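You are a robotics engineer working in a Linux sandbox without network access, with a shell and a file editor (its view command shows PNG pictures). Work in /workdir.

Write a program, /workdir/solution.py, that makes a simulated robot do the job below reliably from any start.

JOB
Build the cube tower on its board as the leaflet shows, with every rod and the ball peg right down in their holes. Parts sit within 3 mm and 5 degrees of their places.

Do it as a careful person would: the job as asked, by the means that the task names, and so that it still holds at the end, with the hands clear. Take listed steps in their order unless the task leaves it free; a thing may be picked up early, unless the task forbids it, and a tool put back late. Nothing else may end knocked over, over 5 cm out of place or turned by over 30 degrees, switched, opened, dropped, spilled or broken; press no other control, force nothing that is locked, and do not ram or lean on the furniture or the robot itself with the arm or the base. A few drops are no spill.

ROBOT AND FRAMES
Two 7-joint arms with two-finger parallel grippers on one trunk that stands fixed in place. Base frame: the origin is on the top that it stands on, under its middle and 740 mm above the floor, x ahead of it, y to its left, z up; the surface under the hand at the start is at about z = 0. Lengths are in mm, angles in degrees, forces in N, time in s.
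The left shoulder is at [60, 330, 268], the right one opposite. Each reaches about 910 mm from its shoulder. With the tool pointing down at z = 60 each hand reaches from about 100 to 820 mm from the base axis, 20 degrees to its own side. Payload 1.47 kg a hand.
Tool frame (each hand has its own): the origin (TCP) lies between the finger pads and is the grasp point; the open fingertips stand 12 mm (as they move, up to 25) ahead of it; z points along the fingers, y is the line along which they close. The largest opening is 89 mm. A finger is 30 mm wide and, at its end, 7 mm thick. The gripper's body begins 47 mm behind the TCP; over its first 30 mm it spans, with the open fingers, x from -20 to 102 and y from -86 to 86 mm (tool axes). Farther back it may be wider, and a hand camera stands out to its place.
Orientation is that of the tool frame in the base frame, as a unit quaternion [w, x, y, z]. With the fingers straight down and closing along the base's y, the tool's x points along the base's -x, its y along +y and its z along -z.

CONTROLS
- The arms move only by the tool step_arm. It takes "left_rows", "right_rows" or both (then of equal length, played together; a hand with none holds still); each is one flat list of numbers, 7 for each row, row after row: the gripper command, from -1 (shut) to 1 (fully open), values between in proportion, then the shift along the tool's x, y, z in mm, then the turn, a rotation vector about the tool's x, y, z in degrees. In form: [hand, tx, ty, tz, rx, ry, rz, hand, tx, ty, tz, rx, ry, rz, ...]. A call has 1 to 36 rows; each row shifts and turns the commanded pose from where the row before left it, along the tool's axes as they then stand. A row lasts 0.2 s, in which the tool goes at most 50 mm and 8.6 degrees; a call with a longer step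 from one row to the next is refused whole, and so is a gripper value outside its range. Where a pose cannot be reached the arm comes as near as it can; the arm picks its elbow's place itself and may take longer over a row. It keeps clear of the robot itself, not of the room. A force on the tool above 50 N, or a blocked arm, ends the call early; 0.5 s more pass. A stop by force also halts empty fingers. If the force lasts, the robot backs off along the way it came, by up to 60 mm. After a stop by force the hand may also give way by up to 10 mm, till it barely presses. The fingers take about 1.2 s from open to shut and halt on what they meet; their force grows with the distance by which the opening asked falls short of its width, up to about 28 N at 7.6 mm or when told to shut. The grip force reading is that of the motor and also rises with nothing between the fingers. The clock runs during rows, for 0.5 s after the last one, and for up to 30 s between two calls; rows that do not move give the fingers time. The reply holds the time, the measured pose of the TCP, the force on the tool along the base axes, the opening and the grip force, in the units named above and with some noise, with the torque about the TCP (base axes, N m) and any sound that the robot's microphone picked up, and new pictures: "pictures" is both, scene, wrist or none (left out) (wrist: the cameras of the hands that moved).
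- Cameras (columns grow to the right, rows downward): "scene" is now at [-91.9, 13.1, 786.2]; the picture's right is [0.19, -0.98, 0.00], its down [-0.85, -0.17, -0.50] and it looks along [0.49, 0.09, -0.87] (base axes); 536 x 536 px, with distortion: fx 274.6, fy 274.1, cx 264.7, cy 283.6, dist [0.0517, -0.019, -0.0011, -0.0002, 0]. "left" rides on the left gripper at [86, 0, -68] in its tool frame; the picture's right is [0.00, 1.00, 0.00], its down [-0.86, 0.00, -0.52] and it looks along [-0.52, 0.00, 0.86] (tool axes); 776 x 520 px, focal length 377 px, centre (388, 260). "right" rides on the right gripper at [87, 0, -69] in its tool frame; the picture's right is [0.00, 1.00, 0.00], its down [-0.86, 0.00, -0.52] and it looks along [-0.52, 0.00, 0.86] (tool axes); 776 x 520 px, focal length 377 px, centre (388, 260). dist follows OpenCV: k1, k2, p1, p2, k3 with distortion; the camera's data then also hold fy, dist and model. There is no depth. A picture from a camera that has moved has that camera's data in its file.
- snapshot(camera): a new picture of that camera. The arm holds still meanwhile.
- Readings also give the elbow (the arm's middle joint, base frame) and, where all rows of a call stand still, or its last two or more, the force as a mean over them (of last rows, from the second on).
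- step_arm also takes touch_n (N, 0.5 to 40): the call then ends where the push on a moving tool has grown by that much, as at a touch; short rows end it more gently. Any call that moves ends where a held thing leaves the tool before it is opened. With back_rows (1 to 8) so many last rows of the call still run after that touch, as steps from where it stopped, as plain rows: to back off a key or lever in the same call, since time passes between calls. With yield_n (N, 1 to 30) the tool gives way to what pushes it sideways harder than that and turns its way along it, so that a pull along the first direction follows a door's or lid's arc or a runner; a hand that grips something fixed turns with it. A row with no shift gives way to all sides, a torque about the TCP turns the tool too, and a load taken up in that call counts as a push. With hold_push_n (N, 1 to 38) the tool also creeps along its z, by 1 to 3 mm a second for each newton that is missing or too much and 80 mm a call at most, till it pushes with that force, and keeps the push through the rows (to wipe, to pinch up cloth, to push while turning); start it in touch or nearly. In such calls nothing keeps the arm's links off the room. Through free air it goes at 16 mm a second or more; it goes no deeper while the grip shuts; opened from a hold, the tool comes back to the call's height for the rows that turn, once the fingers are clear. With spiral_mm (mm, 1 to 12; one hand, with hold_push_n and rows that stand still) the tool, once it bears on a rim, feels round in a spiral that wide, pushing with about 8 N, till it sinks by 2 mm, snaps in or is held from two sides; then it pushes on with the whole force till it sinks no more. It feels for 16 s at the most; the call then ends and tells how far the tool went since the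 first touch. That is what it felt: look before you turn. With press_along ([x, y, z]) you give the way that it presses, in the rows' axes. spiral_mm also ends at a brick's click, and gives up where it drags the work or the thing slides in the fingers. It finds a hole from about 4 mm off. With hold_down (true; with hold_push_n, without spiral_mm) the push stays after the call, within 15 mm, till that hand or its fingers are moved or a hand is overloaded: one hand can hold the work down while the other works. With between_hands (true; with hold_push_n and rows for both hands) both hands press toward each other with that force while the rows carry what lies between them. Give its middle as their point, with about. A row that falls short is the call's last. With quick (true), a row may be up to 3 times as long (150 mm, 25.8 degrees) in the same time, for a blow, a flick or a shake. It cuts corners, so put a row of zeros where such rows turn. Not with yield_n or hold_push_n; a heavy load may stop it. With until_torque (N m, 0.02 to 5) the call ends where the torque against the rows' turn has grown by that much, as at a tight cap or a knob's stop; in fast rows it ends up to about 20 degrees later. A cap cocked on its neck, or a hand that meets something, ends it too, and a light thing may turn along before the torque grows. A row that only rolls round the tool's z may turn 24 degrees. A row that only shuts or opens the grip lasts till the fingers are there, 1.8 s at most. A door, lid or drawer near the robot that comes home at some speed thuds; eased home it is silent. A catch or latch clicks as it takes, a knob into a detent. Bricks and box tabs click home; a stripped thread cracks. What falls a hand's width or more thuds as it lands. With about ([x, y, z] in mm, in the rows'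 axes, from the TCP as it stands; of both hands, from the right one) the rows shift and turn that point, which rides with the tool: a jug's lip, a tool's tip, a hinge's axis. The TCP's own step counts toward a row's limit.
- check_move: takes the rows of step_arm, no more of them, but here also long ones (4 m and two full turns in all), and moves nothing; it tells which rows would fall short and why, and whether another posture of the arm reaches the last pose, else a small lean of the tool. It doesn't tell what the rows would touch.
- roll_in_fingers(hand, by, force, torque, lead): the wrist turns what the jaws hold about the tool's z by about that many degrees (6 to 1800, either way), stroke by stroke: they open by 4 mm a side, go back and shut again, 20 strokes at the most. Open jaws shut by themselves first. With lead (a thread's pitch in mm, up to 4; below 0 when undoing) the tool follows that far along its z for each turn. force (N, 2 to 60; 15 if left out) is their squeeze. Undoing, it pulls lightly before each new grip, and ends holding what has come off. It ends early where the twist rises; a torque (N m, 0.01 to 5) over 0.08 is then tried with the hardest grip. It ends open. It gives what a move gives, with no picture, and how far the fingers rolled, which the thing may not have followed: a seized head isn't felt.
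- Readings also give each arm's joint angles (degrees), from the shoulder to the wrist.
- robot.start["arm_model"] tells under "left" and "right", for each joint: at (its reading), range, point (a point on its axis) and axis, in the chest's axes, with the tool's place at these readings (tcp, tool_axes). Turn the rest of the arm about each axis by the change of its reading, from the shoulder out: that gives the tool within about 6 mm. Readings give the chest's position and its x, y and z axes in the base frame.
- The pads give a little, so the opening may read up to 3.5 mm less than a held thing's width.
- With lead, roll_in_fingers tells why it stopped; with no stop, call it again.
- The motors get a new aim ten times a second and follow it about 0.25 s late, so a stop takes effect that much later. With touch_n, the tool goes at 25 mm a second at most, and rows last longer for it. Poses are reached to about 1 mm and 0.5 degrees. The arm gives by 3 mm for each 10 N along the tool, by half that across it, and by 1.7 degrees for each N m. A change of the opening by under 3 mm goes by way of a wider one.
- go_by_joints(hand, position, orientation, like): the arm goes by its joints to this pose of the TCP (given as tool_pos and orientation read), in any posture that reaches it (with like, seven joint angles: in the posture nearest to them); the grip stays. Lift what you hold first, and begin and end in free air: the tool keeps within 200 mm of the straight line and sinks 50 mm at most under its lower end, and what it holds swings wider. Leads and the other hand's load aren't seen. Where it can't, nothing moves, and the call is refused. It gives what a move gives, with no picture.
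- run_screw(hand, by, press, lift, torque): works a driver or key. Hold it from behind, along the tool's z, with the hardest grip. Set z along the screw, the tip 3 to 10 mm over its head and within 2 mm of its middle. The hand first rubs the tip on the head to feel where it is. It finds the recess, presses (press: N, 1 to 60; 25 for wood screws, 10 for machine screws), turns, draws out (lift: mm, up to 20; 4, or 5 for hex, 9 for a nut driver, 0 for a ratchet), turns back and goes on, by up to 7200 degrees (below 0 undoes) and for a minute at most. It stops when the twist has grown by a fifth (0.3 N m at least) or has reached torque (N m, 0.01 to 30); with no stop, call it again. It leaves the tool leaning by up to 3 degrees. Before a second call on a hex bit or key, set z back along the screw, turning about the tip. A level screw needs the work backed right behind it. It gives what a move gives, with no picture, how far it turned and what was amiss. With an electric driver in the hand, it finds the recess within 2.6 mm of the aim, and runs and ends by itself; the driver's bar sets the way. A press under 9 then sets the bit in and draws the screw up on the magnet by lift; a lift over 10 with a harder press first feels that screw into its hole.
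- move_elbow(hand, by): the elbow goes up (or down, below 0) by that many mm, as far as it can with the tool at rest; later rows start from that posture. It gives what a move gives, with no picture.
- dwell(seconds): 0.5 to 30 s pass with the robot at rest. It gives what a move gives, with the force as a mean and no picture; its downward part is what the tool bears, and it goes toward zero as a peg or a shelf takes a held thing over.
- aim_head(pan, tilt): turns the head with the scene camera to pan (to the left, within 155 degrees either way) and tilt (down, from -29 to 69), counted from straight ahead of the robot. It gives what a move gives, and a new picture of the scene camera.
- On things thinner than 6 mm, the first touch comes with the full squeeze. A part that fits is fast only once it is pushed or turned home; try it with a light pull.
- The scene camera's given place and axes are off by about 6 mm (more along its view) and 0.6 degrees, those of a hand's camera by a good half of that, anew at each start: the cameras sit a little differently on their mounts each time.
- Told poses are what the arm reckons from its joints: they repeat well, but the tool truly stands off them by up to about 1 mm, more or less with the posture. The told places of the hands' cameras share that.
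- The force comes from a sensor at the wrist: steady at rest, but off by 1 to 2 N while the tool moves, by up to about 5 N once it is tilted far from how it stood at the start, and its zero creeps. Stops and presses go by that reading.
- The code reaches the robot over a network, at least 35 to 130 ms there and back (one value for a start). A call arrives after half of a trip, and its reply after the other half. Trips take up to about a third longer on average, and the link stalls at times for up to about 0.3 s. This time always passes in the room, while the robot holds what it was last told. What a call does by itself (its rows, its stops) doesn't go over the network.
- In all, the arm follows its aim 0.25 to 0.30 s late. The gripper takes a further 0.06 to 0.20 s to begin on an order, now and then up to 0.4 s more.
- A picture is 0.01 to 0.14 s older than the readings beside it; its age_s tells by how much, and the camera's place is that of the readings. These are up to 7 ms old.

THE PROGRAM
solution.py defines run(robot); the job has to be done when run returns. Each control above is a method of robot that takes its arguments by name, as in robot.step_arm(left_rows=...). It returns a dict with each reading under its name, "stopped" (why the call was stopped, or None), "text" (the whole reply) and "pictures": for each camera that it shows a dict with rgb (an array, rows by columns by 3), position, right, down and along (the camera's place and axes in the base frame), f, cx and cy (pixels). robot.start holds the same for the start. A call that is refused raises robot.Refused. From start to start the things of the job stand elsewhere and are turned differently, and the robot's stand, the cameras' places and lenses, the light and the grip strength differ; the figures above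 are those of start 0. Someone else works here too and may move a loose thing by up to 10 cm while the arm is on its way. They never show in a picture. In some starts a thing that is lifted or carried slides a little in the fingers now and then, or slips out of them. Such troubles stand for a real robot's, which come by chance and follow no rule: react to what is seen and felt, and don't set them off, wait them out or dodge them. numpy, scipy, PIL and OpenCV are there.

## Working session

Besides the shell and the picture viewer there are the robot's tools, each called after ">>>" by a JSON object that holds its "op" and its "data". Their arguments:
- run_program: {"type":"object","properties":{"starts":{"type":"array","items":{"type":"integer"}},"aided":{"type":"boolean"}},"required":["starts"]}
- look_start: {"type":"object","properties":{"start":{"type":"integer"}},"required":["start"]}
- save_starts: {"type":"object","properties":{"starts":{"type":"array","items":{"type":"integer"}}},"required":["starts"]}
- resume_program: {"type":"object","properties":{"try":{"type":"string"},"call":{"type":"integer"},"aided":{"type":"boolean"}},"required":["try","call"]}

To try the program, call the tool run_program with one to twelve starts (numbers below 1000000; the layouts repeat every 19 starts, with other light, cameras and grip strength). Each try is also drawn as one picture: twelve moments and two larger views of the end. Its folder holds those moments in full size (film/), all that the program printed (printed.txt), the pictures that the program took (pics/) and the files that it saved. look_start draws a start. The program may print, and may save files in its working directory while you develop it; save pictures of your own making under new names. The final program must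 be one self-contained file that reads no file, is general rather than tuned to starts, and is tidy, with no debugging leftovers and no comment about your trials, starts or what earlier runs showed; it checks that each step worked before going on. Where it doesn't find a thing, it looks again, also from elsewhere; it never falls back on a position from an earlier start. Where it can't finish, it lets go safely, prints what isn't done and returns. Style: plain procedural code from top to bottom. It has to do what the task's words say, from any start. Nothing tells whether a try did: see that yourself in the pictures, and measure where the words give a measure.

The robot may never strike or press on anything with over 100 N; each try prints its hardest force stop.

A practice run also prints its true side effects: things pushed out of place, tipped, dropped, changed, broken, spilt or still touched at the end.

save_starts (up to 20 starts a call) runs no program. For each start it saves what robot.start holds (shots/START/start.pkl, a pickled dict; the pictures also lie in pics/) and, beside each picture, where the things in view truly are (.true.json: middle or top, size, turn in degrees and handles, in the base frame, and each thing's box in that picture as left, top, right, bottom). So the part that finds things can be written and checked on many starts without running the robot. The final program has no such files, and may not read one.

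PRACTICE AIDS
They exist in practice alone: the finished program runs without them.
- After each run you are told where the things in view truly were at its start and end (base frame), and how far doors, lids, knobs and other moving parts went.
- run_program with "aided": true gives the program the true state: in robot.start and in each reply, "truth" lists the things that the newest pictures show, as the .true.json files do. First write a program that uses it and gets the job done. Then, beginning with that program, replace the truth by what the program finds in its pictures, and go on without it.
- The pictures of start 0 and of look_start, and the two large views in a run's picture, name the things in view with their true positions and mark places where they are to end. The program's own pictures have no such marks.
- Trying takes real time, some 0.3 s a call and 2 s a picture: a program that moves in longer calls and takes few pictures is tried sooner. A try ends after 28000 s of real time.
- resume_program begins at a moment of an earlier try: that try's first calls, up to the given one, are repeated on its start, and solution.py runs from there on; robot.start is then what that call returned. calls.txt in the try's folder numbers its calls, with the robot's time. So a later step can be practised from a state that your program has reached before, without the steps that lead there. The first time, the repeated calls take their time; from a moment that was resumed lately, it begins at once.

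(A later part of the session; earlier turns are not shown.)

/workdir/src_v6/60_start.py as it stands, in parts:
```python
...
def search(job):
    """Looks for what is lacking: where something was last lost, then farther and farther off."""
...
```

>>> {"op": "run_program", "data": {"starts": [157,158,159,160,161,162,163,164,165,166,167,168]}}

```text
start 157: the program ran to its end; ended at 537 s after 373 calls; force stops 0; side effects: none; picture: runs/026_start157/film.png
truly, at the start (base frame, mm): silver rod middle [409.0, 146.0, 32.0], turned -107.0 degrees; silver rod middle [395.0, 104.0, 32.0], turned -107.0 degrees; silver rod middle [382.0, 62.0, 32.0], turned -107.0 degrees; silver rod middle [451.0, 133.0, 32.0], turned -107.0 degrees; brown two-cube link middle [282.0, 140.0, 14.0], turned 106.0 degrees; brown two-cube link middle [586.0, 124.0, 14.0], turned -136.0 degrees; silver rod middle [437.0, 91.0, 32.0], turned -107.0 degrees; silver rod middle [424.0, 49.0, 32.0], turned -107.0 degrees; silver rod middle [246.0, -326.0, 32.0], turned -115.0 degrees; silver rod middle [227.0, -366.0, 32.0], turned -115.0 degrees; red three-cube link middle [448.0, -348.0, 14.0], turned -64.0 degrees; red three-cube link middle [388.0, -499.0, 14.0], turned -145.0 degrees; silver rod middle [209.0, -406.0, 32.0], turned -115.0 degrees; silver rod middle [286.0, -345.0, 32.0], turned -115.0 degrees; red three-cube link middle [487.0, -110.0, 14.0], turned -89.0 degrees; silver rod middle [267.0, -385.0, 32.0], turned -115.0 degrees
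truly, at the end (base frame, mm): brown two-cube link middle [285.0, -131.0, 60.0], turned 90.0 degrees; brown two-cube link middle [385.0, -130.0, 60.0], turned 90.0 degrees; silver rod middle [385.0, -80.0, 87.0], turned -139.0 degrees; silver rod middle [285.0, -81.0, 87.0], turned -51.0 degrees; red three-cube link middle [336.0, -180.0, 114.0], turned 0.0 degrees; red three-cube link middle [336.0, -131.0, 168.0], turned -90.0 degrees; silver rod middle [336.0, -131.0, 195.0], turned -49.0 degrees; silver rod middle [285.0, -181.0, 33.0], turned -81.0 degrees; red three-cube link middle [335.0, -80.0, 114.0], turned -180.0 degrees; silver rod middle [286.0, -181.0, 87.0], turned -60.0 degrees; brown cube middle [336.0, -131.0, 222.0], turned -90.0 degrees; yellow ball peg middle [335.0, -131.0, 245.0], turned -52.0 degrees; rod rack middle [416.0, 97.0, 10.0], turned -107.0 degrees; rod rack middle [246.0, -378.0, 10.0], turned -116.0 degrees
The tower is built.

start 158: the program ran to its end; ended at 546 s after 371 calls; force stops 0; side effects: none; picture: runs/026_start158/film.png
truly, at the start (base frame, mm): brown two-cube link middle [82.0, 196.0, 14.0], turned -161.0 degrees; brown two-cube link middle [485.0, 173.0, 14.0], turned 43.0 degrees; red three-cube link middle [395.0, -376.0, 14.0], turned 93.0 degrees; red three-cube link middle [489.0, -485.0, 14.0], turned -124.0 degrees; red three-cube link middle [435.0, -84.0, 14.0], turned 81.0 degrees; brown cube middle [288.0, 238.0, 14.0], turned -76.0 degrees; leaflet middle [593.0, -138.0, 133.0], turned -90.0 degrees; rod rack middle [240.0, -328.0, 10.0], turned -67.0 degrees; tower board middle [285.0, -130.0, 10.0], turned -90.0 degrees
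truly, at the end (base frame, mm): silver rod middle [235.0, -80.0, 87.0], turned -40.0 degrees; silver rod middle [235.0, -180.0, 87.0], turned -61.0 degrees; silver rod middle [235.0, -179.0, 33.0], turned -101.0 degrees; brown two-cube link middle [235.0, -130.0, 60.0], turned -90.0 degrees; brown two-cube link middle [335.0, -130.0, 60.0], turned -90.0 degrees; silver rod middle [335.0, -180.0, 33.0], turned -140.0 degrees; silver rod middle [336.0, -80.0, 87.0], turned -119.0 degrees; red three-cube link middle [285.0, -179.0, 114.0], turned -180.0 degrees; red three-cube link middle [286.0, -129.0, 168.0], turned -90.0 degrees; silver rod middle [286.0, -129.0, 195.0], turned -20.0 degrees; red three-cube link middle [286.0, -79.0, 114.0], turned 0.0 degrees; brown cube middle [286.0, -130.0, 222.0], turned 180.0 degrees; yellow ball peg middle [285.0, -130.0, 245.0], turned 45.0 degrees; rod rack middle [240.0, -328.0, 10.0], turned -67.0 degrees
Trying again: the brown link is no longer where it was
The tower is built.

start 159: the program ran to its end; ended at 553 s after 378 calls; force stops 0; side effects: none; picture: runs/026_start159/film.png
truly, at the start (base frame, mm): silver rod middle [150.0, 185.0, 32.0], turned -60.0 degrees; silver rod middle [171.0, 146.0, 32.0], turned -60.0 degrees; silver rod middle [193.0, 108.0, 32.0], turned -60.0 degrees; silver rod middle [188.0, 206.0, 32.0], turned -60.0 degrees; brown two-cube link middle [198.0, 290.0, 14.0], turned 6.0 degrees; brown two-cube link middle [386.0, 189.0, 14.0], turned -148.0 degrees; silver rod middle [210.0, 168.0, 32.0], turned -60.0 degrees; silver rod middle [231.0, 130.0, 32.0], turned -60.0 degrees; silver rod middle [301.0, -249.0, 32.0], turned -78.0 degrees;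 silver rod middle [311.0, -292.0, 32.0], turned -78.0 degrees; red three-cube link middle [192.0, -223.0, 14.0], turned 98.0 degrees; red three-cube link middle [495.0, -399.0, 14.0], turned 81.0 degrees; silver rod middle [320.0, -335.0, 32.0], turned -78.0 degrees; silver rod middle [344.0, -240.0, 32.0], turned -78.0 degrees; red three-cube link middle [475.0, -5.0, 14.0], turned 87.0 degrees; silver rod middle [354.0, -283.0, 32.0], turned -78.0 degrees
truly, at the end (base frame, mm): brown two-cube link middle [285.0, -30.0, 60.0], turned 90.0 degrees; brown two-cube link middle [385.0, -30.0, 60.0], turned 90.0 degrees; silver rod middle [285.0, -80.0, 33.0], turned -100.0 degrees; silver rod middle [286.0, 20.0, 87.0], turned -40.0 degrees; red three-cube link middle [335.0, -80.0, 114.0], turned 180.0 degrees; red three-cube link middle [336.0, -30.0, 168.0], turned 90.0 degrees; silver rod middle [335.0, -30.0, 195.0], turned -40.0 degrees; silver rod middle [386.0, 20.0, 87.0], turned -60.0 degrees; red three-cube link middle [335.0, 20.0, 114.0], turned 0.0 degrees; brown cube middle [336.0, -30.0, 222.0], turned 90.0 degrees; yellow ball peg middle [335.0, -30.0, 245.0], turned 14.0 degrees; rod rack middle [331.0, -288.0, 10.0], turned -79.0 degrees; rod rack middle [190.0, 157.0, 10.0], turned -61.0 degrees
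Trying again: the brown link is no longer where it was
Trying again: the brown link is no longer where it was
The tower is built.

start 160: the program ran to its end; ended at 561 s after 382 calls; force stops 0; side effects: none; picture: runs/026_start160/film.png
truly, at the start (base frame, mm): silver rod middle [298.0, 255.0, 32.0], turned -100.0 degrees; silver rod middle [291.0, 211.0, 32.0], turned -100.0 degrees; silver rod middle [284.0, 168.0, 32.0], turned -100.0 degrees; silver rod middle [342.0, 247.0, 32.0], turned -100.0 degrees; brown two-cube link middle [412.0, 351.0, 14.0], turned 23.0 degrees; brown two-cube link middle [461.0, 269.0, 14.0], turned 10.0 degrees; silver rod middle [334.0, 204.0, 32.0], turned -100.0 degrees; silver rod middle [327.0, 160.0, 32.0], turned -100.0 degrees; red three-cube link middle [186.0, -204.0, 14.0], turned 23.0 degrees; red three-cube link middle [433.0, -306.0, 14.0], turned 79.0 degrees; silver rod middle [359.0, -132.0, 32.0], turned -95.0 degrees; red three-cube link middle [462.0, -161.0, 14.0], turned 86.0 degrees; silver rod middle [356.0, -175.0, 32.0], turned -95.0 degrees; brown cube middle [415.0, 465.0, 14.0], turned 131.0 degrees; yellow ball peg middle [243.0, -308.0, 21.0], turned -151.0 degrees; leaflet middle [651.0, -9.0, 133.0], turned -91.0 degrees
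truly, at the end (base frame, mm): brown two-cube link middle [285.0, 20.0, 60.0], turned -90.0 degrees; brown two-cube link middle [385.0, 20.0, 60.0], turned -90.0 degrees; red three-cube link middle [335.0, -30.0, 114.0], turned 0.0 degrees; red three-cube link middle [335.0, 20.0, 168.0], turned -90.0 degrees; silver rod middle [285.0, -30.0, 33.0], turned -60.0 degrees; red three-cube link middle [335.0, 70.0, 114.0], turned 0.0 degrees; brown cube middle [335.0, 20.0, 222.0], turned 0.0 degrees; yellow ball peg middle [335.0, 20.0, 245.0], turned -120.0 degrees; rod rack middle [334.0, -173.0, 10.0], turned -95.0 degrees; rod rack middle [312.0, 208.0, 10.0], turned -100.0 degrees
Trying again: the fingers met something on their way to the red link
The tower is built.

start 161: the program ran to its end; ended at 1808 s after 986 calls; force stops 0; side effects: none; picture: runs/026_start161/film.png
truly, at the start (base frame, mm): silver rod middle [360.0, 172.0, 32.0], turned -96.0 degrees; silver rod middle [356.0, 128.0, 32.0], turned -96.0 degrees; silver rod middle [351.0, 84.0, 32.0], turned -96.0 degrees; silver rod middle [404.0, 167.0, 32.0], turned -96.0 degrees; brown two-cube link middle [263.0, 312.0, 14.0], turned 147.0 degrees; brown two-cube link middle [527.0, 282.0, 14.0], turned 173.0 degrees; silver rod middle [399.0, 123.0, 32.0], turned -96.0 degrees; silver rod middle [394.0, 80.0, 32.0], turned -96.0 degrees; silver rod middle [327.0, -226.0, 32.0], turned -102.0 degrees; silver rod middle [318.0, -269.0, 32.0], turned -102.0 degrees; red three-cube link middle [116.0, -152.0, 14.0], turned 69.0 degrees; red three-cube link middle [513.0, -286.0, 14.0], turned 70.0 degrees; silver rod middle [309.0, -312.0, 32.0], turned -102.0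 degrees; silver rod middle [370.0, -235.0, 32.0], turned -102.0 degrees; red three-cube link middle [506.0, -20.0, 14.0], turned 75.0 degrees; silver rod middle [361.0, -278.0, 32.0], turned -102.0 degrees
truly, at the end (base frame, mm): silver rod middle [320.0, -76.0, 197.0], turned -124.0 degrees; silver rod middle [279.0, -129.0, 87.0], turned -121.0 degrees; silver rod middle [284.0, -130.0, 33.0], turned -120.0 degrees; brown two-cube link middle [282.0, -80.0, 60.0], turned 90.0 degrees; brown two-cube link middle [384.0, -80.0, 60.0], turned 91.0 degrees; red three-cube link middle [323.0, -78.0, 171.0], turned 85.0 degrees; red three-cube link middle [326.0, -130.0, 119.0], turned -2.0 degrees; red three-cube link middle [330.0, -30.0, 114.0], turned 0.0 degrees; brown cube middle [419.0, -298.0, 14.0], turned -87.0 degrees; yellow ball peg middle [388.0, -146.0, 29.0], turned -23.0 degrees; rod rack middle [377.0, 126.0, 10.0], turned -96.0 degrees; rod rack middle [339.0, -274.0, 10.0], turned -102.0 degrees
Trying again: no free way for the right hand
Trying again: the ball peg slipped out of the fingers
Trying again: the fingers did not close on the ball peg
Trying again: the fingers did not close on the ball peg
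Trying again: no ball peg can be gripped
Trying again: no ball peg can be gripped
Trying again: no ball peg can be gripped
Trying again: the ball peg is no longer where it was
Trying again: no ball peg can be gripped
Trying again: no ball peg can be gripped
Trying again: the ball peg is no longer where it was
Trying another way: it found no way there; nothing moved
Trying again: no ball peg can be gripped
Trying again: no ball peg can be gripped
Trying again: the fingers did not close on the ball peg
Trying again: the fingers did not close on the ball peg
Trying again: the ball peg is no longer where it was
Trying again: no ball peg can be gripped
Trying again: the fingers did not close on the ball peg
Trying again: the ball peg is no longer where it was
Trying another way: it found no way there; nothing moved
Trying again: no ball peg can be gripped
Trying again: no ball peg can be gripped
Not done: still to put in: ball peg

start 162: the program ran to its end; ended at 523 s after 361 calls; force stops 0; side effects: none; picture: runs/026_start162/film.png
truly, at the start (base frame, mm): silver rod middle [304.0, 186.0, 32.0], turned -92.0 degrees; silver rod middle [302.0, 142.0, 32.0], turned -92.0 degrees; silver rod middle [300.0, 98.0, 32.0], turned -92.0 degrees; silver rod middle [348.0, 184.0, 32.0], turned -92.0 degrees; brown two-cube link middle [437.0, 123.0, 14.0], turned -103.0 degrees; brown two-cube link middle [510.0, 65.0, 14.0], turned -81.0 degrees; silver rod middle [346.0, 140.0, 32.0], turned -92.0 degrees; silver rod middle [344.0, 96.0, 32.0], turned -92.0 degrees; red three-cube link middle [472.0, -324.0, 14.0], turned 15.0 degrees; red three-cube link middle [348.0, -454.0, 14.0], turned -2.0 degrees; silver rod middle [267.0,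 -247.0, 32.0], turned -77.0 degrees; red three-cube link middle [463.0, -233.0, 14.0], turned 32.0 degrees; silver rod middle [277.0, -290.0, 32.0], turned -77.0 degrees; brown cube middle [310.0, 308.0, 14.0], turned 100.0 degrees; yellow ball peg middle [287.0, -333.0, 29.0], turned -77.0 degrees; rod rack middle [324.0, 141.0, 10.0], turned -92.0 degrees
truly, at the end (base frame, mm): silver rod middle [334.0, -80.0, 195.0], turned -120.0 degrees; silver rod middle [285.0, -131.0, 33.0], turned -100.0 degrees; brown two-cube link middle [285.0, -80.0, 60.0], turned -90.0 degrees; brown two-cube link middle [385.0, -80.0, 60.0], turned -90.0 degrees; silver rod middle [285.0, -30.0, 87.0], turned -120.0 degrees; silver rod middle [284.0, -31.0, 33.0], turned -123.0 degrees; red three-cube link middle [335.0, -130.0, 114.0], turned 0.0 degrees; red three-cube link middle [335.0, -80.0, 168.0], turned 90.0 degrees; red three-cube link middle [334.0, -30.0, 114.0], turned 0.0 degrees; silver rod middle [384.0, -30.0, 87.0], turned -40.0 degrees; brown cube middle [335.0, -80.0, 222.0], turned 1.0 degrees; yellow ball peg middle [334.0, -80.0, 245.0], turned -23.0 degrees; rod rack middle [323.0, 140.0, 10.0], turned -93.0 degrees; rod rack middle [255.0, -295.0, 10.0], turned -77.0 degrees
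The tower is built.

start 163: the program ran to its end; ended at 515 s after 364 calls; force stops 0; side effects: none; picture: runs/026_start163/film.png
truly, at the start (base frame, mm): silver rod middle [315.0, 169.0, 32.0], turned -105.0 degrees; brown two-cube link middle [410.0, 154.0, 14.0], turned -121.0 degrees; brown two-cube link middle [609.0, 202.0, 14.0], turned -106.0 degrees; silver rod middle [303.0, 126.0, 32.0], turned -105.0 degrees; red three-cube link middle [78.0, -180.0, 14.0], turned 114.0 degrees; red three-cube link middle [463.0, -233.0, 14.0], turned 85.0 degrees; silver rod middle [332.0, -227.0, 32.0], turned -96.0 degrees; red three-cube link middle [503.0, -28.0, 14.0], turned 85.0 degrees; silver rod middle [327.0, -271.0, 32.0], turned -96.0 degrees; brown cube middle [377.0, 294.0, 14.0], turned 41.0 degrees; yellow ball peg middle [323.0, -315.0, 29.0], turned -96.0 degrees; rod rack middle [282.0, 132.0, 10.0], turned -105.0 degrees; tower board middle [335.0, -80.0, 10.0], turned -90.0 degrees; rod rack middle [306.0, -269.0, 10.0], turned -96.0 degrees; leaflet middle [672.0, -117.0, 133.0], turned -90.0 degrees
truly, at the end (base frame, mm): silver rod middle [336.0, -80.0, 195.0], turned -139.0 degrees; silver rod middle [285.0, -130.0, 33.0], turned -120.0 degrees; brown two-cube link middle [385.0, -80.0, 60.0], turned 90.0 degrees; brown two-cube link middle [285.0, -80.0, 60.0], turned 90.0 degrees; silver rod middle [285.0, -30.0, 87.0], turned -120.0 degrees; silver rod middle [385.0, -30.0, 87.0], turned -80.0 degrees; red three-cube link middle [335.0, -80.0, 168.0], turned 90.0 degrees; red three-cube link middle [335.0, -30.0, 114.0], turned 0.0 degrees; red three-cube link middle [335.0, -130.0, 114.0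], turned 0.0 degrees; brown cube middle [336.0, -80.0, 222.0], turned 0.0 degrees; yellow ball peg middle [336.0, -80.0, 245.0], turned -64.0 degrees; rod rack middle [282.0, 132.0, 10.0], turned -105.0 degrees; rod rack middle [305.0, -269.0, 10.0], turned -96.0 degrees
The tower is built.

start 164: the program ran to its end; ended at 526 s after 364 calls; force stops 0; side effects: none; picture: runs/026_start164/film.png
truly, at the start (base frame, mm): silver rod middle [231.0, 203.0, 32.0], turned -68.0 degrees; silver rod middle [247.0, 162.0, 32.0], turned -68.0 degrees; silver rod middle [263.0, 121.0, 32.0], turned -68.0 degrees; silver rod middle [272.0, 219.0, 32.0], turned -68.0 degrees; brown two-cube link middle [376.0, 170.0, 14.0], turned -78.0 degrees; brown two-cube link middle [553.0, 310.0, 14.0], turned 30.0 degrees; silver rod middle [288.0, 178.0, 32.0], turned -68.0 degrees; silver rod middle [304.0, 137.0, 32.0], turned -68.0 degrees; silver rod middle [252.0, -214.0, 32.0], turned -86.0 degrees; silver rod middle [255.0, -258.0, 32.0], turned -86.0 degrees; red three-cube link middle [318.0, -426.0, 14.0], turned 171.0 degrees; red three-cube link middle [419.0, -311.0, 14.0], turned -164.0 degrees; silver rod middle [258.0, -301.0, 32.0], turned -86.0 degrees; silver rod middle [296.0, -211.0, 32.0], turned -86.0 degrees; red three-cube link middle [502.0, 12.0, 14.0], turned -80.0 degrees; silver rod middle [299.0, -255.0, 32.0], turned -86.0 degrees
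truly, at the end (base frame, mm): silver rod middle [385.0, -30.0, 87.0], turned -60.0 degrees; silver rod middle [335.0, -80.0, 195.0], turned -100.0 degrees; brown two-cube link middle [385.0, -80.0, 60.0], turned -90.0 degrees; brown two-cube link middle [285.0, -80.0, 60.0], turned -90.0 degrees; silver rod middle [285.0, -130.0, 33.0], turned -81.0 degrees; red three-cube link middle [335.0, -80.0, 168.0], turned -90.0 degrees; red three-cube link middle [335.0, -130.0, 114.0], turned -180.0 degrees; silver rod middle [285.0, -30.0, 87.0], turned -79.0 degrees; silver rod middle [385.0, -30.0, 33.0], turned -80.0 degrees; red three-cube link middle [335.0, -30.0, 114.0], turned 0.0 degrees; silver rod middle [285.0, -30.0, 33.0], turned -40.0 degrees; brown cube middle [335.0, -80.0, 222.0], turned -180.0 degrees; yellow ball peg middle [335.0, -80.0, 245.0], turned -45.0 degrees; rod rack middle [267.0, 169.0, 10.0], turned -69.0 degrees; rod rack middle [277.0, -257.0, 10.0], turned -86.0 degrees
The tower is built.

start 165: the program ran to its end; ended at 530 s after 360 calls; force stops 0; side effects: none; picture: runs/026_start165/film.png
truly, at the start (base frame, mm): silver rod middle [231.0, 297.0, 32.0], turned -63.0 degrees; silver rod middle [251.0, 258.0, 32.0], turned -63.0 degrees; brown two-cube link middle [432.0, 382.0, 14.0], turned 87.0 degrees; brown two-cube link middle [539.0, 422.0, 14.0], turned 49.0 degrees; silver rod middle [271.0, 317.0, 32.0], turned -63.0 degrees; silver rod middle [290.0, 277.0, 32.0], turned -63.0 degrees; silver rod middle [274.0, -33.0, 32.0], turned -102.0 degrees; silver rod middle [264.0, -76.0, 32.0], turned -102.0 degrees; red three-cube link middle [133.0, -150.0, 14.0], turned -165.0 degrees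; red three-cube link middle [496.0, -119.0, 14.0], turned 127.0 degrees; silver rod middle [255.0, -119.0, 32.0], turned -102.0 degrees; silver rod middle [317.0, -42.0, 32.0], turned -102.0 degrees; red three-cube link middle [521.0, 58.0, 14.0], turned -106.0 degrees; silver rod middle [307.0, -85.0, 32.0], turned -102.0 degrees; brown cube middle [367.0, 529.0, 14.0], turned 27.0 degrees; yellow ball peg middle [369.0, -85.0, 21.0], turned 44.0 degrees
truly, at the end (base frame, mm): brown two-cube link middle [385.0, 120.0, 60.0], turned -90.0 degrees; brown two-cube link middle [285.0, 119.0, 60.0], turned -90.0 degrees; red three-cube link middle [335.0, 119.0, 168.0], turned -90.0 degrees; red three-cube link middle [335.0, 69.0, 114.0], turned -180.0 degrees; silver rod middle [335.0, 119.0, 195.0], turned -100.0 degrees; silver rod middle [285.0, 69.0, 33.0], turned -100.0 degrees; red three-cube link middle [335.0, 169.0, 114.0], turned 0.0 degrees; brown cube middle [336.0, 120.0, 222.0], turned 0.0 degrees; yellow ball peg middle [336.0, 119.0, 245.0], turned 66.0 degrees; rod rack middle [285.0, -80.0, 10.0], turned -102.0 degrees; rod rack middle [250.0, 307.0, 10.0], turned -64.0 degrees
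The tower is built.

start 166: the program ran to its end; ended at 525 s after 366 calls; force stops 0; side effects: none; picture: runs/026_start166/film.png
truly, at the start (base frame, mm): silver rod middle [314.0, 159.0, 32.0], turned -100.0 degrees; silver rod middle [306.0, 116.0, 32.0], turned -100.0 degrees; silver rod middle [298.0, 72.0, 32.0], turned -100.0 degrees; silver rod middle [357.0, 151.0, 32.0], turned -100.0 degrees; brown two-cube link middle [461.0, 93.0, 14.0], turned 114.0 degrees; brown two-cube link middle [163.0, 259.0, 14.0], turned -86.0 degrees; silver rod middle [349.0, 108.0, 32.0], turned -100.0 degrees; silver rod middle [342.0, 65.0, 32.0], turned -100.0 degrees; silver rod middle [334.0, -228.0, 32.0], turned -77.0 degrees; silver rod middle [344.0, -271.0, 32.0], turned -77.0 degrees; red three-cube link middle [496.0, -151.0, 14.0], turned 117.0 degrees; red three-cube link middle [526.0, -388.0, 14.0], turned 28.0 degrees; silver rod middle [353.0, -314.0, 32.0], turned -77.0 degrees; silver rod middle [377.0, -219.0, 32.0], turned -77.0 degrees; red three-cube link middle [133.0, -183.0, 14.0], turned -103.0 degrees; silver rod middle [387.0, -261.0, 32.0], turned -77.0 degrees
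truly, at the end (base frame, mm): silver rod middle [285.0, -130.0, 33.0], turned -121.0 degrees; brown two-cube link middle [385.0, -80.0, 60.0], turned 90.0 degrees; brown two-cube link middle [285.0, -80.0, 60.0], turned -90.0 degrees; red three-cube link middle [335.0, -30.0, 114.0], turned 180.0 degrees; red three-cube link middle [336.0, -80.0, 168.0], turned 90.0 degrees; red three-cube link middle [335.0, -130.0, 114.0], turned -180.0 degrees; brown cube middle [336.0, -80.0, 222.0], turned 0.0 degrees; yellow ball peg middle [336.0, -81.0, 245.0], turned 100.0 degrees; rod rack middle [327.0, 112.0, 10.0], turned -100.0 degrees; rod rack middle [365.0, -266.0, 10.0], turned -77.0 degrees
Trying again: no free way for the right hand
The tower is built.

start 167: the program ran to its end; ended at 542 s after 368 calls; force stops 0; side effects: none; picture: runs/026_start167/film.png
truly, at the start (base frame, mm): silver rod middle [141.0, 100.0, 32.0], turned -63.0 degrees; silver rod middle [161.0, 61.0, 32.0], turned -63.0 degrees; silver rod middle [181.0, 22.0, 32.0], turned -63.0 degrees; silver rod middle [180.0, 120.0, 32.0], turned -63.0 degrees; brown two-cube link middle [231.0, 270.0, 14.0], turned -6.0 degrees; brown two-cube link middle [567.0, 118.0, 14.0], turned -178.0 degrees; silver rod middle [200.0, 81.0, 32.0], turned -63.0 degrees; silver rod middle [220.0, 42.0, 32.0], turned -63.0 degrees; silver rod middle [165.0, -288.0, 32.0], turned -81.0 degrees; silver rod middle [172.0, -332.0, 32.0], turned -81.0 degrees; red three-cube link middle [345.0, -310.0, 14.0], turned 122.0 degrees; red three-cube link middle [443.0, -355.0, 14.0], turned -84.0 degrees; silver rod middle [179.0, -375.0, 32.0], turned -81.0 degrees; silver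 rod middle [209.0, -282.0, 32.0], turned -81.0 degrees; red three-cube link middle [441.0, -124.0, 14.0], turned -106.0 degrees; silver rod middle [215.0, -325.0, 32.0], turned -81.0 degrees
truly, at the end (base frame, mm): silver rod middle [335.0, -80.0, 87.0], turned -60.0 degrees; silver rod middle [335.0, -180.0, 33.0], turned -60.0 degrees; silver rod middle [285.0, -130.0, 195.0], turned -60.0 degrees; brown two-cube link middle [235.0, -130.0, 60.0], turned 90.0 degrees; brown two-cube link middle [335.0, -130.0, 60.0], turned 90.0 degrees; silver rod middle [235.0, -180.0, 87.0], turned -80.0 degrees; silver rod middle [235.0, -180.0, 33.0], turned -80.0 degrees; silver rod middle [235.0, -80.0, 87.0], turned -140.0 degrees; red three-cube link middle [285.0, -180.0, 114.0], turned -180.0 degrees; red three-cube link middle [285.0, -130.0, 168.0], turned 90.0 degrees; red three-cube link middle [285.0, -80.0, 114.0], turned 180.0 degrees; brown cube middle [286.0, -130.0, 222.0], turned 180.0 degrees; yellow ball peg middle [285.0, -129.0, 245.0], turned -140.0 degrees; rod rack middle [194.0, -328.0, 10.0], turned -81.0 degrees; rod rack middle [179.0, 71.0, 10.0], turned -63.0 degrees
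The tower is built.

start 168: the program ran to its end; ended at 532 s after 364 calls; force stops 0; side effects: none; picture: runs/026_start168/film.png
truly, at the start (base frame, mm): silver rod middle [228.0, 116.0, 32.0], turned -115.0 degrees; silver rod middle [210.0, 76.0, 32.0], turned -115.0 degrees; silver rod middle [192.0, 36.0, 32.0], turned -115.0 degrees; silver rod middle [268.0, 98.0, 32.0], turned -115.0 degrees; brown two-cube link middle [382.0, 98.0, 14.0], turned -172.0 degrees; brown two-cube link middle [589.0, 165.0, 14.0], turned -129.0 degrees; silver rod middle [250.0, 58.0, 32.0], turned -115.0 degrees; silver rod middle [232.0, 18.0, 32.0], turned -115.0 degrees; silver rod middle [186.0, -295.0, 32.0], turned -69.0 degrees; silver rod middle [202.0, -336.0, 32.0], turned -69.0 degrees; red three-cube link middle [521.0, -235.0, 14.0], turned -104.0 degrees; red three-cube link middle [468.0, -474.0, 14.0], turned 68.0 degrees; silver rod middle [218.0, -377.0, 32.0], turned -69.0 degrees; silver rod middle [227.0, -279.0, 32.0], turned -69.0 degrees; red three-cube link middle [468.0, -81.0, 14.0], turned -106.0 degrees; silver rod middle [243.0, -320.0, 32.0], turned -69.0 degrees
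truly, at the end (base frame, mm): silver rod middle [285.0, -79.0, 87.0], turned -120.0 degrees; silver rod middle [285.0, -179.0, 33.0], turned -100.0 degrees; brown two-cube link middle [385.0, -130.0, 60.0], turned 90.0 degrees; brown two-cube link middle [285.0, -129.0, 60.0], turned 90.0 degrees; silver rod middle [385.0, -80.0, 87.0], turned -120.0 degrees; red three-cube link middle [335.0, -180.0, 114.0], turned 180.0 degrees; red three-cube link middle [335.0, -130.0, 168.0], turned 90.0 degrees; silver rod middle [335.0, -130.0, 195.0], turned 0.0 degrees; red three-cube link middle [335.0, -80.0, 114.0], turned 180.0 degrees; brown cube middle [335.0, -130.0, 222.0], turned 180.0 degrees; yellow ball peg middle [336.0, -130.0, 245.0], turned 173.0 degrees; rod rack middle [230.0, 67.0, 10.0], turned -115.0 degrees; rod rack middle [223.0, -328.0, 10.0], turned -69.0 degrees
The tower is built.
```

View /workdir/runs/026_start161/film.png

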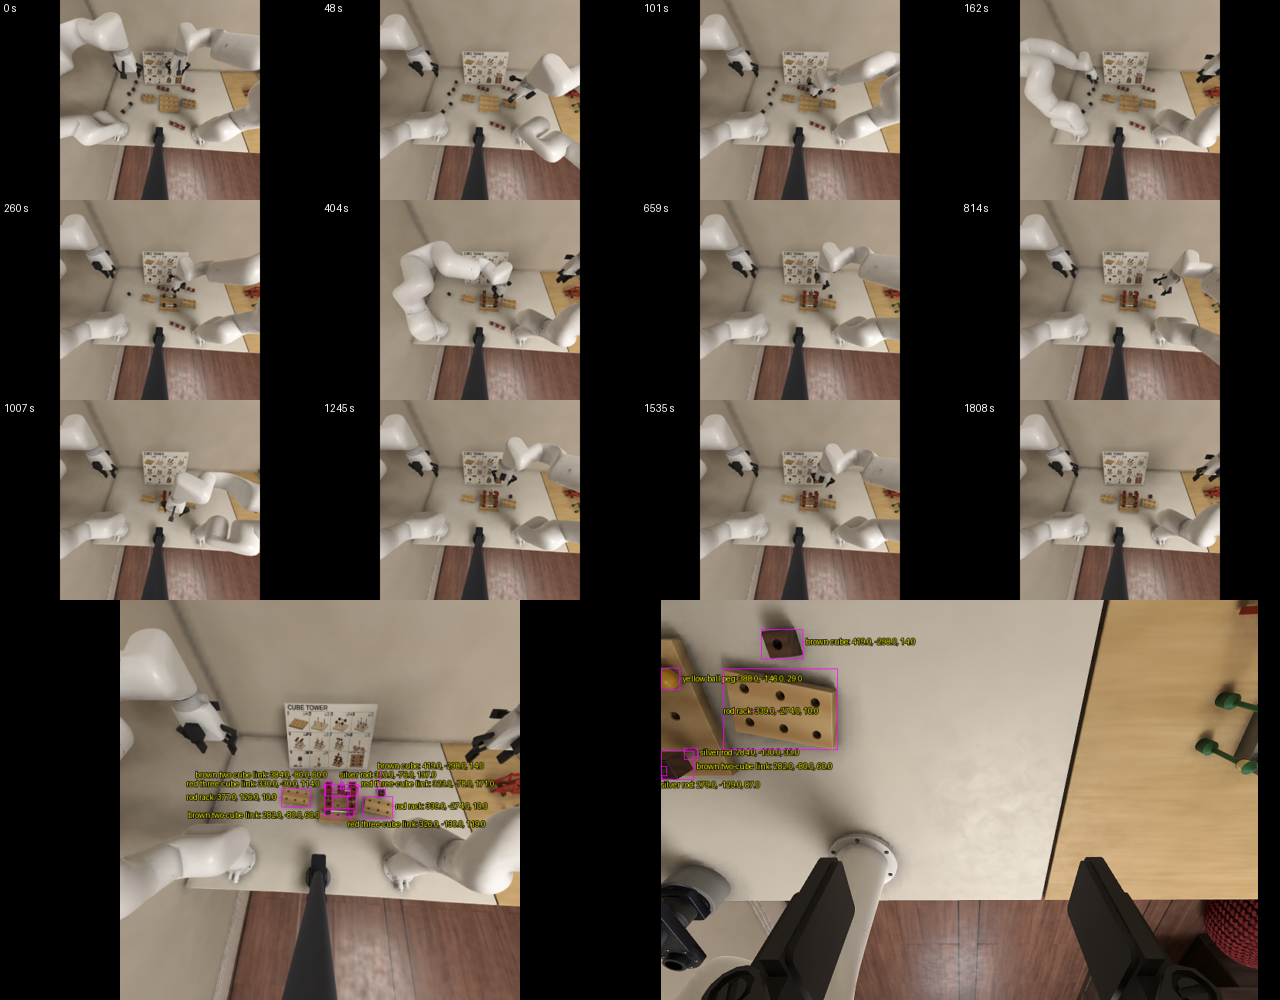

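```bash
cd /workdir/runs/026_start161; ls . film; ls pics | wc -l; ls pics | sed -n '1,400p' | grep png | tr '\n' ' '; sed -n 330,460p calls.txt | awk '{printf "%s:%s:%s ", $1,$2,$4}'
```

```text
.:
calls.txt
film
film.png
pics
printed.txt
solution.py

film:
00_0s.png
01_48s.png
02_101s.png
03_162s.png
04_260s.png
05_404s.png
06_659s.png
07_814s.png
08_1007s.png
09_1245s.png
10_1535s.png
11_1808s.png
612
000_left.png 000_right.png 000_scene.png 004_left.png 006_left.png 009_left.png 011_left.png 012_scene.png 014_left.png 017_left.png 019_left.png 021_left.png 024_left.png 028_right.png 030_right.png 033_right.png 035_right.png 038_right.png 040_right.png 043_right.png 045_right.png 049_right.png 056_right.png 059_right.png 062_right.png 066_right.png 068_right.png 076_right.png 078_right.png 085_right.png 088_right.png 093_left.png 1002_right.png 1004_right.png 1006_right.png 1008_right.png 100_left.png 1011_left.png 1013_left.png 1015_left.png 1017_left.png 1019_left.png 1021_left.png 1026_left.png 1028_left.png 102_left.png 1030_left.png 1033_right.png 1035_right.png 1039_right.png 1042_right.png 1046_right.png 1051_right.png 108_left.png 112_left.png 114_left.png 121_left.png 123_left.png 127_left.png 130_left.png 132_left.png 139_left.png 143_left.png 146_left.png 150_left.png 155_left.png 161_left.png 165_left.png 168_left.png 171_left.png 175_right.png 181_right.png 183_right.png 187_right.png 190_right.png 192_right.png 199_right.png 201_right.png 204_right.png 208_right.png 211_left.png 217_left.png 220_left.png 223_left.png 226_left.png 228_left.png 235_left.png 237_left.png 240_left.png 243_left.png 248_right.png 254_right.png 258_right.png 261_right.png 264_right.png 267_right.png 274_right.png 277_right.png 280_right.png 283_right.png 287_right.png 293_right.png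 295_right.png 298_right.png 301_right.png 305_left.png 311_left.png 314_left.png 317_left.png 321_left.png 325_right.png 331_right.png 335_right.png 338_right.png 341_right.png 344_left.png 350_left.png 354_left.png 357_left.png 360_left.png 363_left.png 369_left.png 373_left.png 376_left.png 379_left.png 383_right.png 389_right.png 396_right.png 398_right.png 400_right.png 406_right.png 415_right.png 418_right.png 421_right.png 425_right.png 435_right.png 439_right.png 443_right.png 446_right.png 451_right.png 455_right.png 458_right.png 462_right.png 467_right.png 470_right.png 474_right.png 478_right.png 483_right.png 487_right.png 491_right.png 493_right.png 497_right.png 502_right.png 506_right.png 510_right.png 512_right.png 514_right.png 517_right.png 522_right.png 526_right.png 530_right.png 534_right.png 538_right.png 542_right.png 545_right.png 547_right.png 550_right.png 554_right.png 558_right.png 563_right.png 567_right.png 571_right.png 575_right.png 577_right.png 579_right.png 581_right.png 583_right.png 585_right.png 590_right.png 595_right.png 599_right.png 601_right.png 605_right.png 609_right.png 613_right.png 618_right.png 620_right.png 622_right.png 624_right.png 626_right.png 628_right.png 630_right.png 632_right.png 634_right.png 638_right.png 643_right.png 647_right.png 650_right.png 652_right.png 654_right.png 330:475.6:go_by_joints 331:475.7:snapshot 332:477.6:step_arm 333:480.5:step_arm 334:480.5:snapshot 335:482.1:step_arm 336:483.9:step_arm 337:484.0:snapshot 338:486.9:go_by_joints 339:488.7:step_arm 340:490.3:go_by_joints 341:490.4:snapshot 342:491.6:step_arm 343:494.6:step_arm 344:496.3:step_arm 345:497.7:step_arm 346:499.1:step_arm 347:499.2:snapshot 348:502.5:step_arm 349:504.6:go_by_joints 350:505.6:step_arm 351:507.8:step_arm 352:509.6:go_by_joints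 353:509.7:snapshot 354:511.7:go_by_joints 355:511.8:snapshot 356:516.5:go_by_joints 357:516.6:snapshot 358:529.6:step_arm 359:531.2:step_arm 360:533.5:go_by_joints 361:535.8:step_arm 362:535.8:snapshot 363:537.1:step_arm 364:540.1:step_arm 365:541.1:step_arm 366:542.1:step_arm 367:543.2:step_arm 368:545.2:step_arm 369:547.0:step_arm 370:549.3:go_by_joints 371:549.4:snapshot 372:550.7:step_arm 373:554.5:go_by_joints 374:554.6:snapshot 375:559.4:go_by_joints 376:559.5:snapshot 377:568.8:step_arm 378:574.0:go_by_joints 379:576.0:step_arm 380:576.1:snapshot 381:577.2:step_arm 382:581.4:step_arm 383:582.8:step_arm 384:583.8:step_arm 385:584.8:step_arm 386:586.9:step_arm 387:588.7:step_arm 388:593.5:go_by_joints 389:593.5:snapshot 390:595.3:step_arm 391:599.1:go_by_joints 392:600.5:step_arm 393:600.6:snapshot 394:602.2:step_arm 395:606.8:go_by_joints 396:607.8:step_arm 397:607.8:snapshot 398:616.0:step_arm 399:617.7:go_by_joints 400:617.8:snapshot 401:619.6:step_arm 402:623.3:go_by_joints 403:624.8:step_arm 404:624.8:snapshot 405:626.1:step_arm 406:630.7:go_by_joints 407:631.8:step_arm 408:631.8:snapshot 409:644.1:step_arm 410:645.9:go_by_joints 411:645.9:snapshot 412:647.7:step_arm 413:651.5:go_by_joints 414:652.9:step_arm 415:652.9:snapshot 416:654.2:step_arm 417:658.8:go_by_joints 418:659.8:step_arm 419:659.9:snapshot 420:671.6:step_arm 421:673.3:go_by_joints 422:673.4:snapshot 423:675.1:step_arm 424:678.9:go_by_joints 425:680.3:step_arm 426:680.4:snapshot 427:681.9:step_arm 428:686.5:go_by_joints 429:687.5:step_arm 430:687.5:snapshot 431:696.4:step_arm 432:697.9:go_by_joints 433:699.5:step_arm 434:699.6:snapshot 435:700.7:step_arm 436:702.3:step_arm 437:704.0:go_by_joints 438:704.1:snapshot 439:705.6:step_arm 440:709.4:go_by_joints 441:710.4:step_arm 442:710.4:snapshot 443:715.2:go_by_joints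 444:715.2:snapshot 445:723.4:step_arm 446:727.0:go_by_joints 447:728.6:step_arm 448:728.6:snapshot 449:730.5:step_arm 450:732.3:go_by_joints 451:733.8:step_arm 452:733.8:snapshot 453:735.6:step_arm 454:739.1:go_by_joints 455:740.5:step_arm 456:740.6:snapshot 457:742.5:step_arm 458:744.2:go_by_joints 459:745.6:step_arm 460:745.7:snapshot 
```

```bash
cd /workdir/runs/026_start161; cat > /workdir/dev/sheet.py <<'E'
import sys,cv2,numpy as np,glob,re
d=sys.argv[1];a,b=int(sys.argv[2]),int(sys.argv[3]);out=sys.argv[4];cols=int(sys.argv[5]) if len(sys.argv)>5 else 4
fs=sorted([(int(re.search(r'/(\d+)_',f[len(d):]).group(1)),f) for f in glob.glob(d+'/pics/*.png')])
ims=[]
w=1552//cols;h=w*520//776
for n,f in fs:
    if a<=n<=b:
        im=cv2.resize(cv2.imread(f),(w,h),interpolation=cv2.INTER_AREA);cv2.putText(im,f.split('/')[-1][:-4],(4,16),0,0.5,(0,0,255),1);ims.append(im)
while len(ims)%cols: ims.append(np.zeros_like(ims[0]))
cv2.imwrite(out,np.vstack([np.hstack(ims[i:i+cols]) for i in range(0,len(ims),cols)]))
E
python3 /workdir/dev/sheet.py . 369 451 /workdir/v/a.png; cat pics/396_right.json | head -c 600
```

```text
{"position": [330.7, 45.6, 256.8], "right": [0.9992, 0.039, 0.0037], "down": [0.0288, -0.7952, 0.6057], "along": [0.0265, -0.6051, -0.7957], "f": 377.3, "cx": 388.0, "cy": 260.0, "age_s": 0.041}
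```

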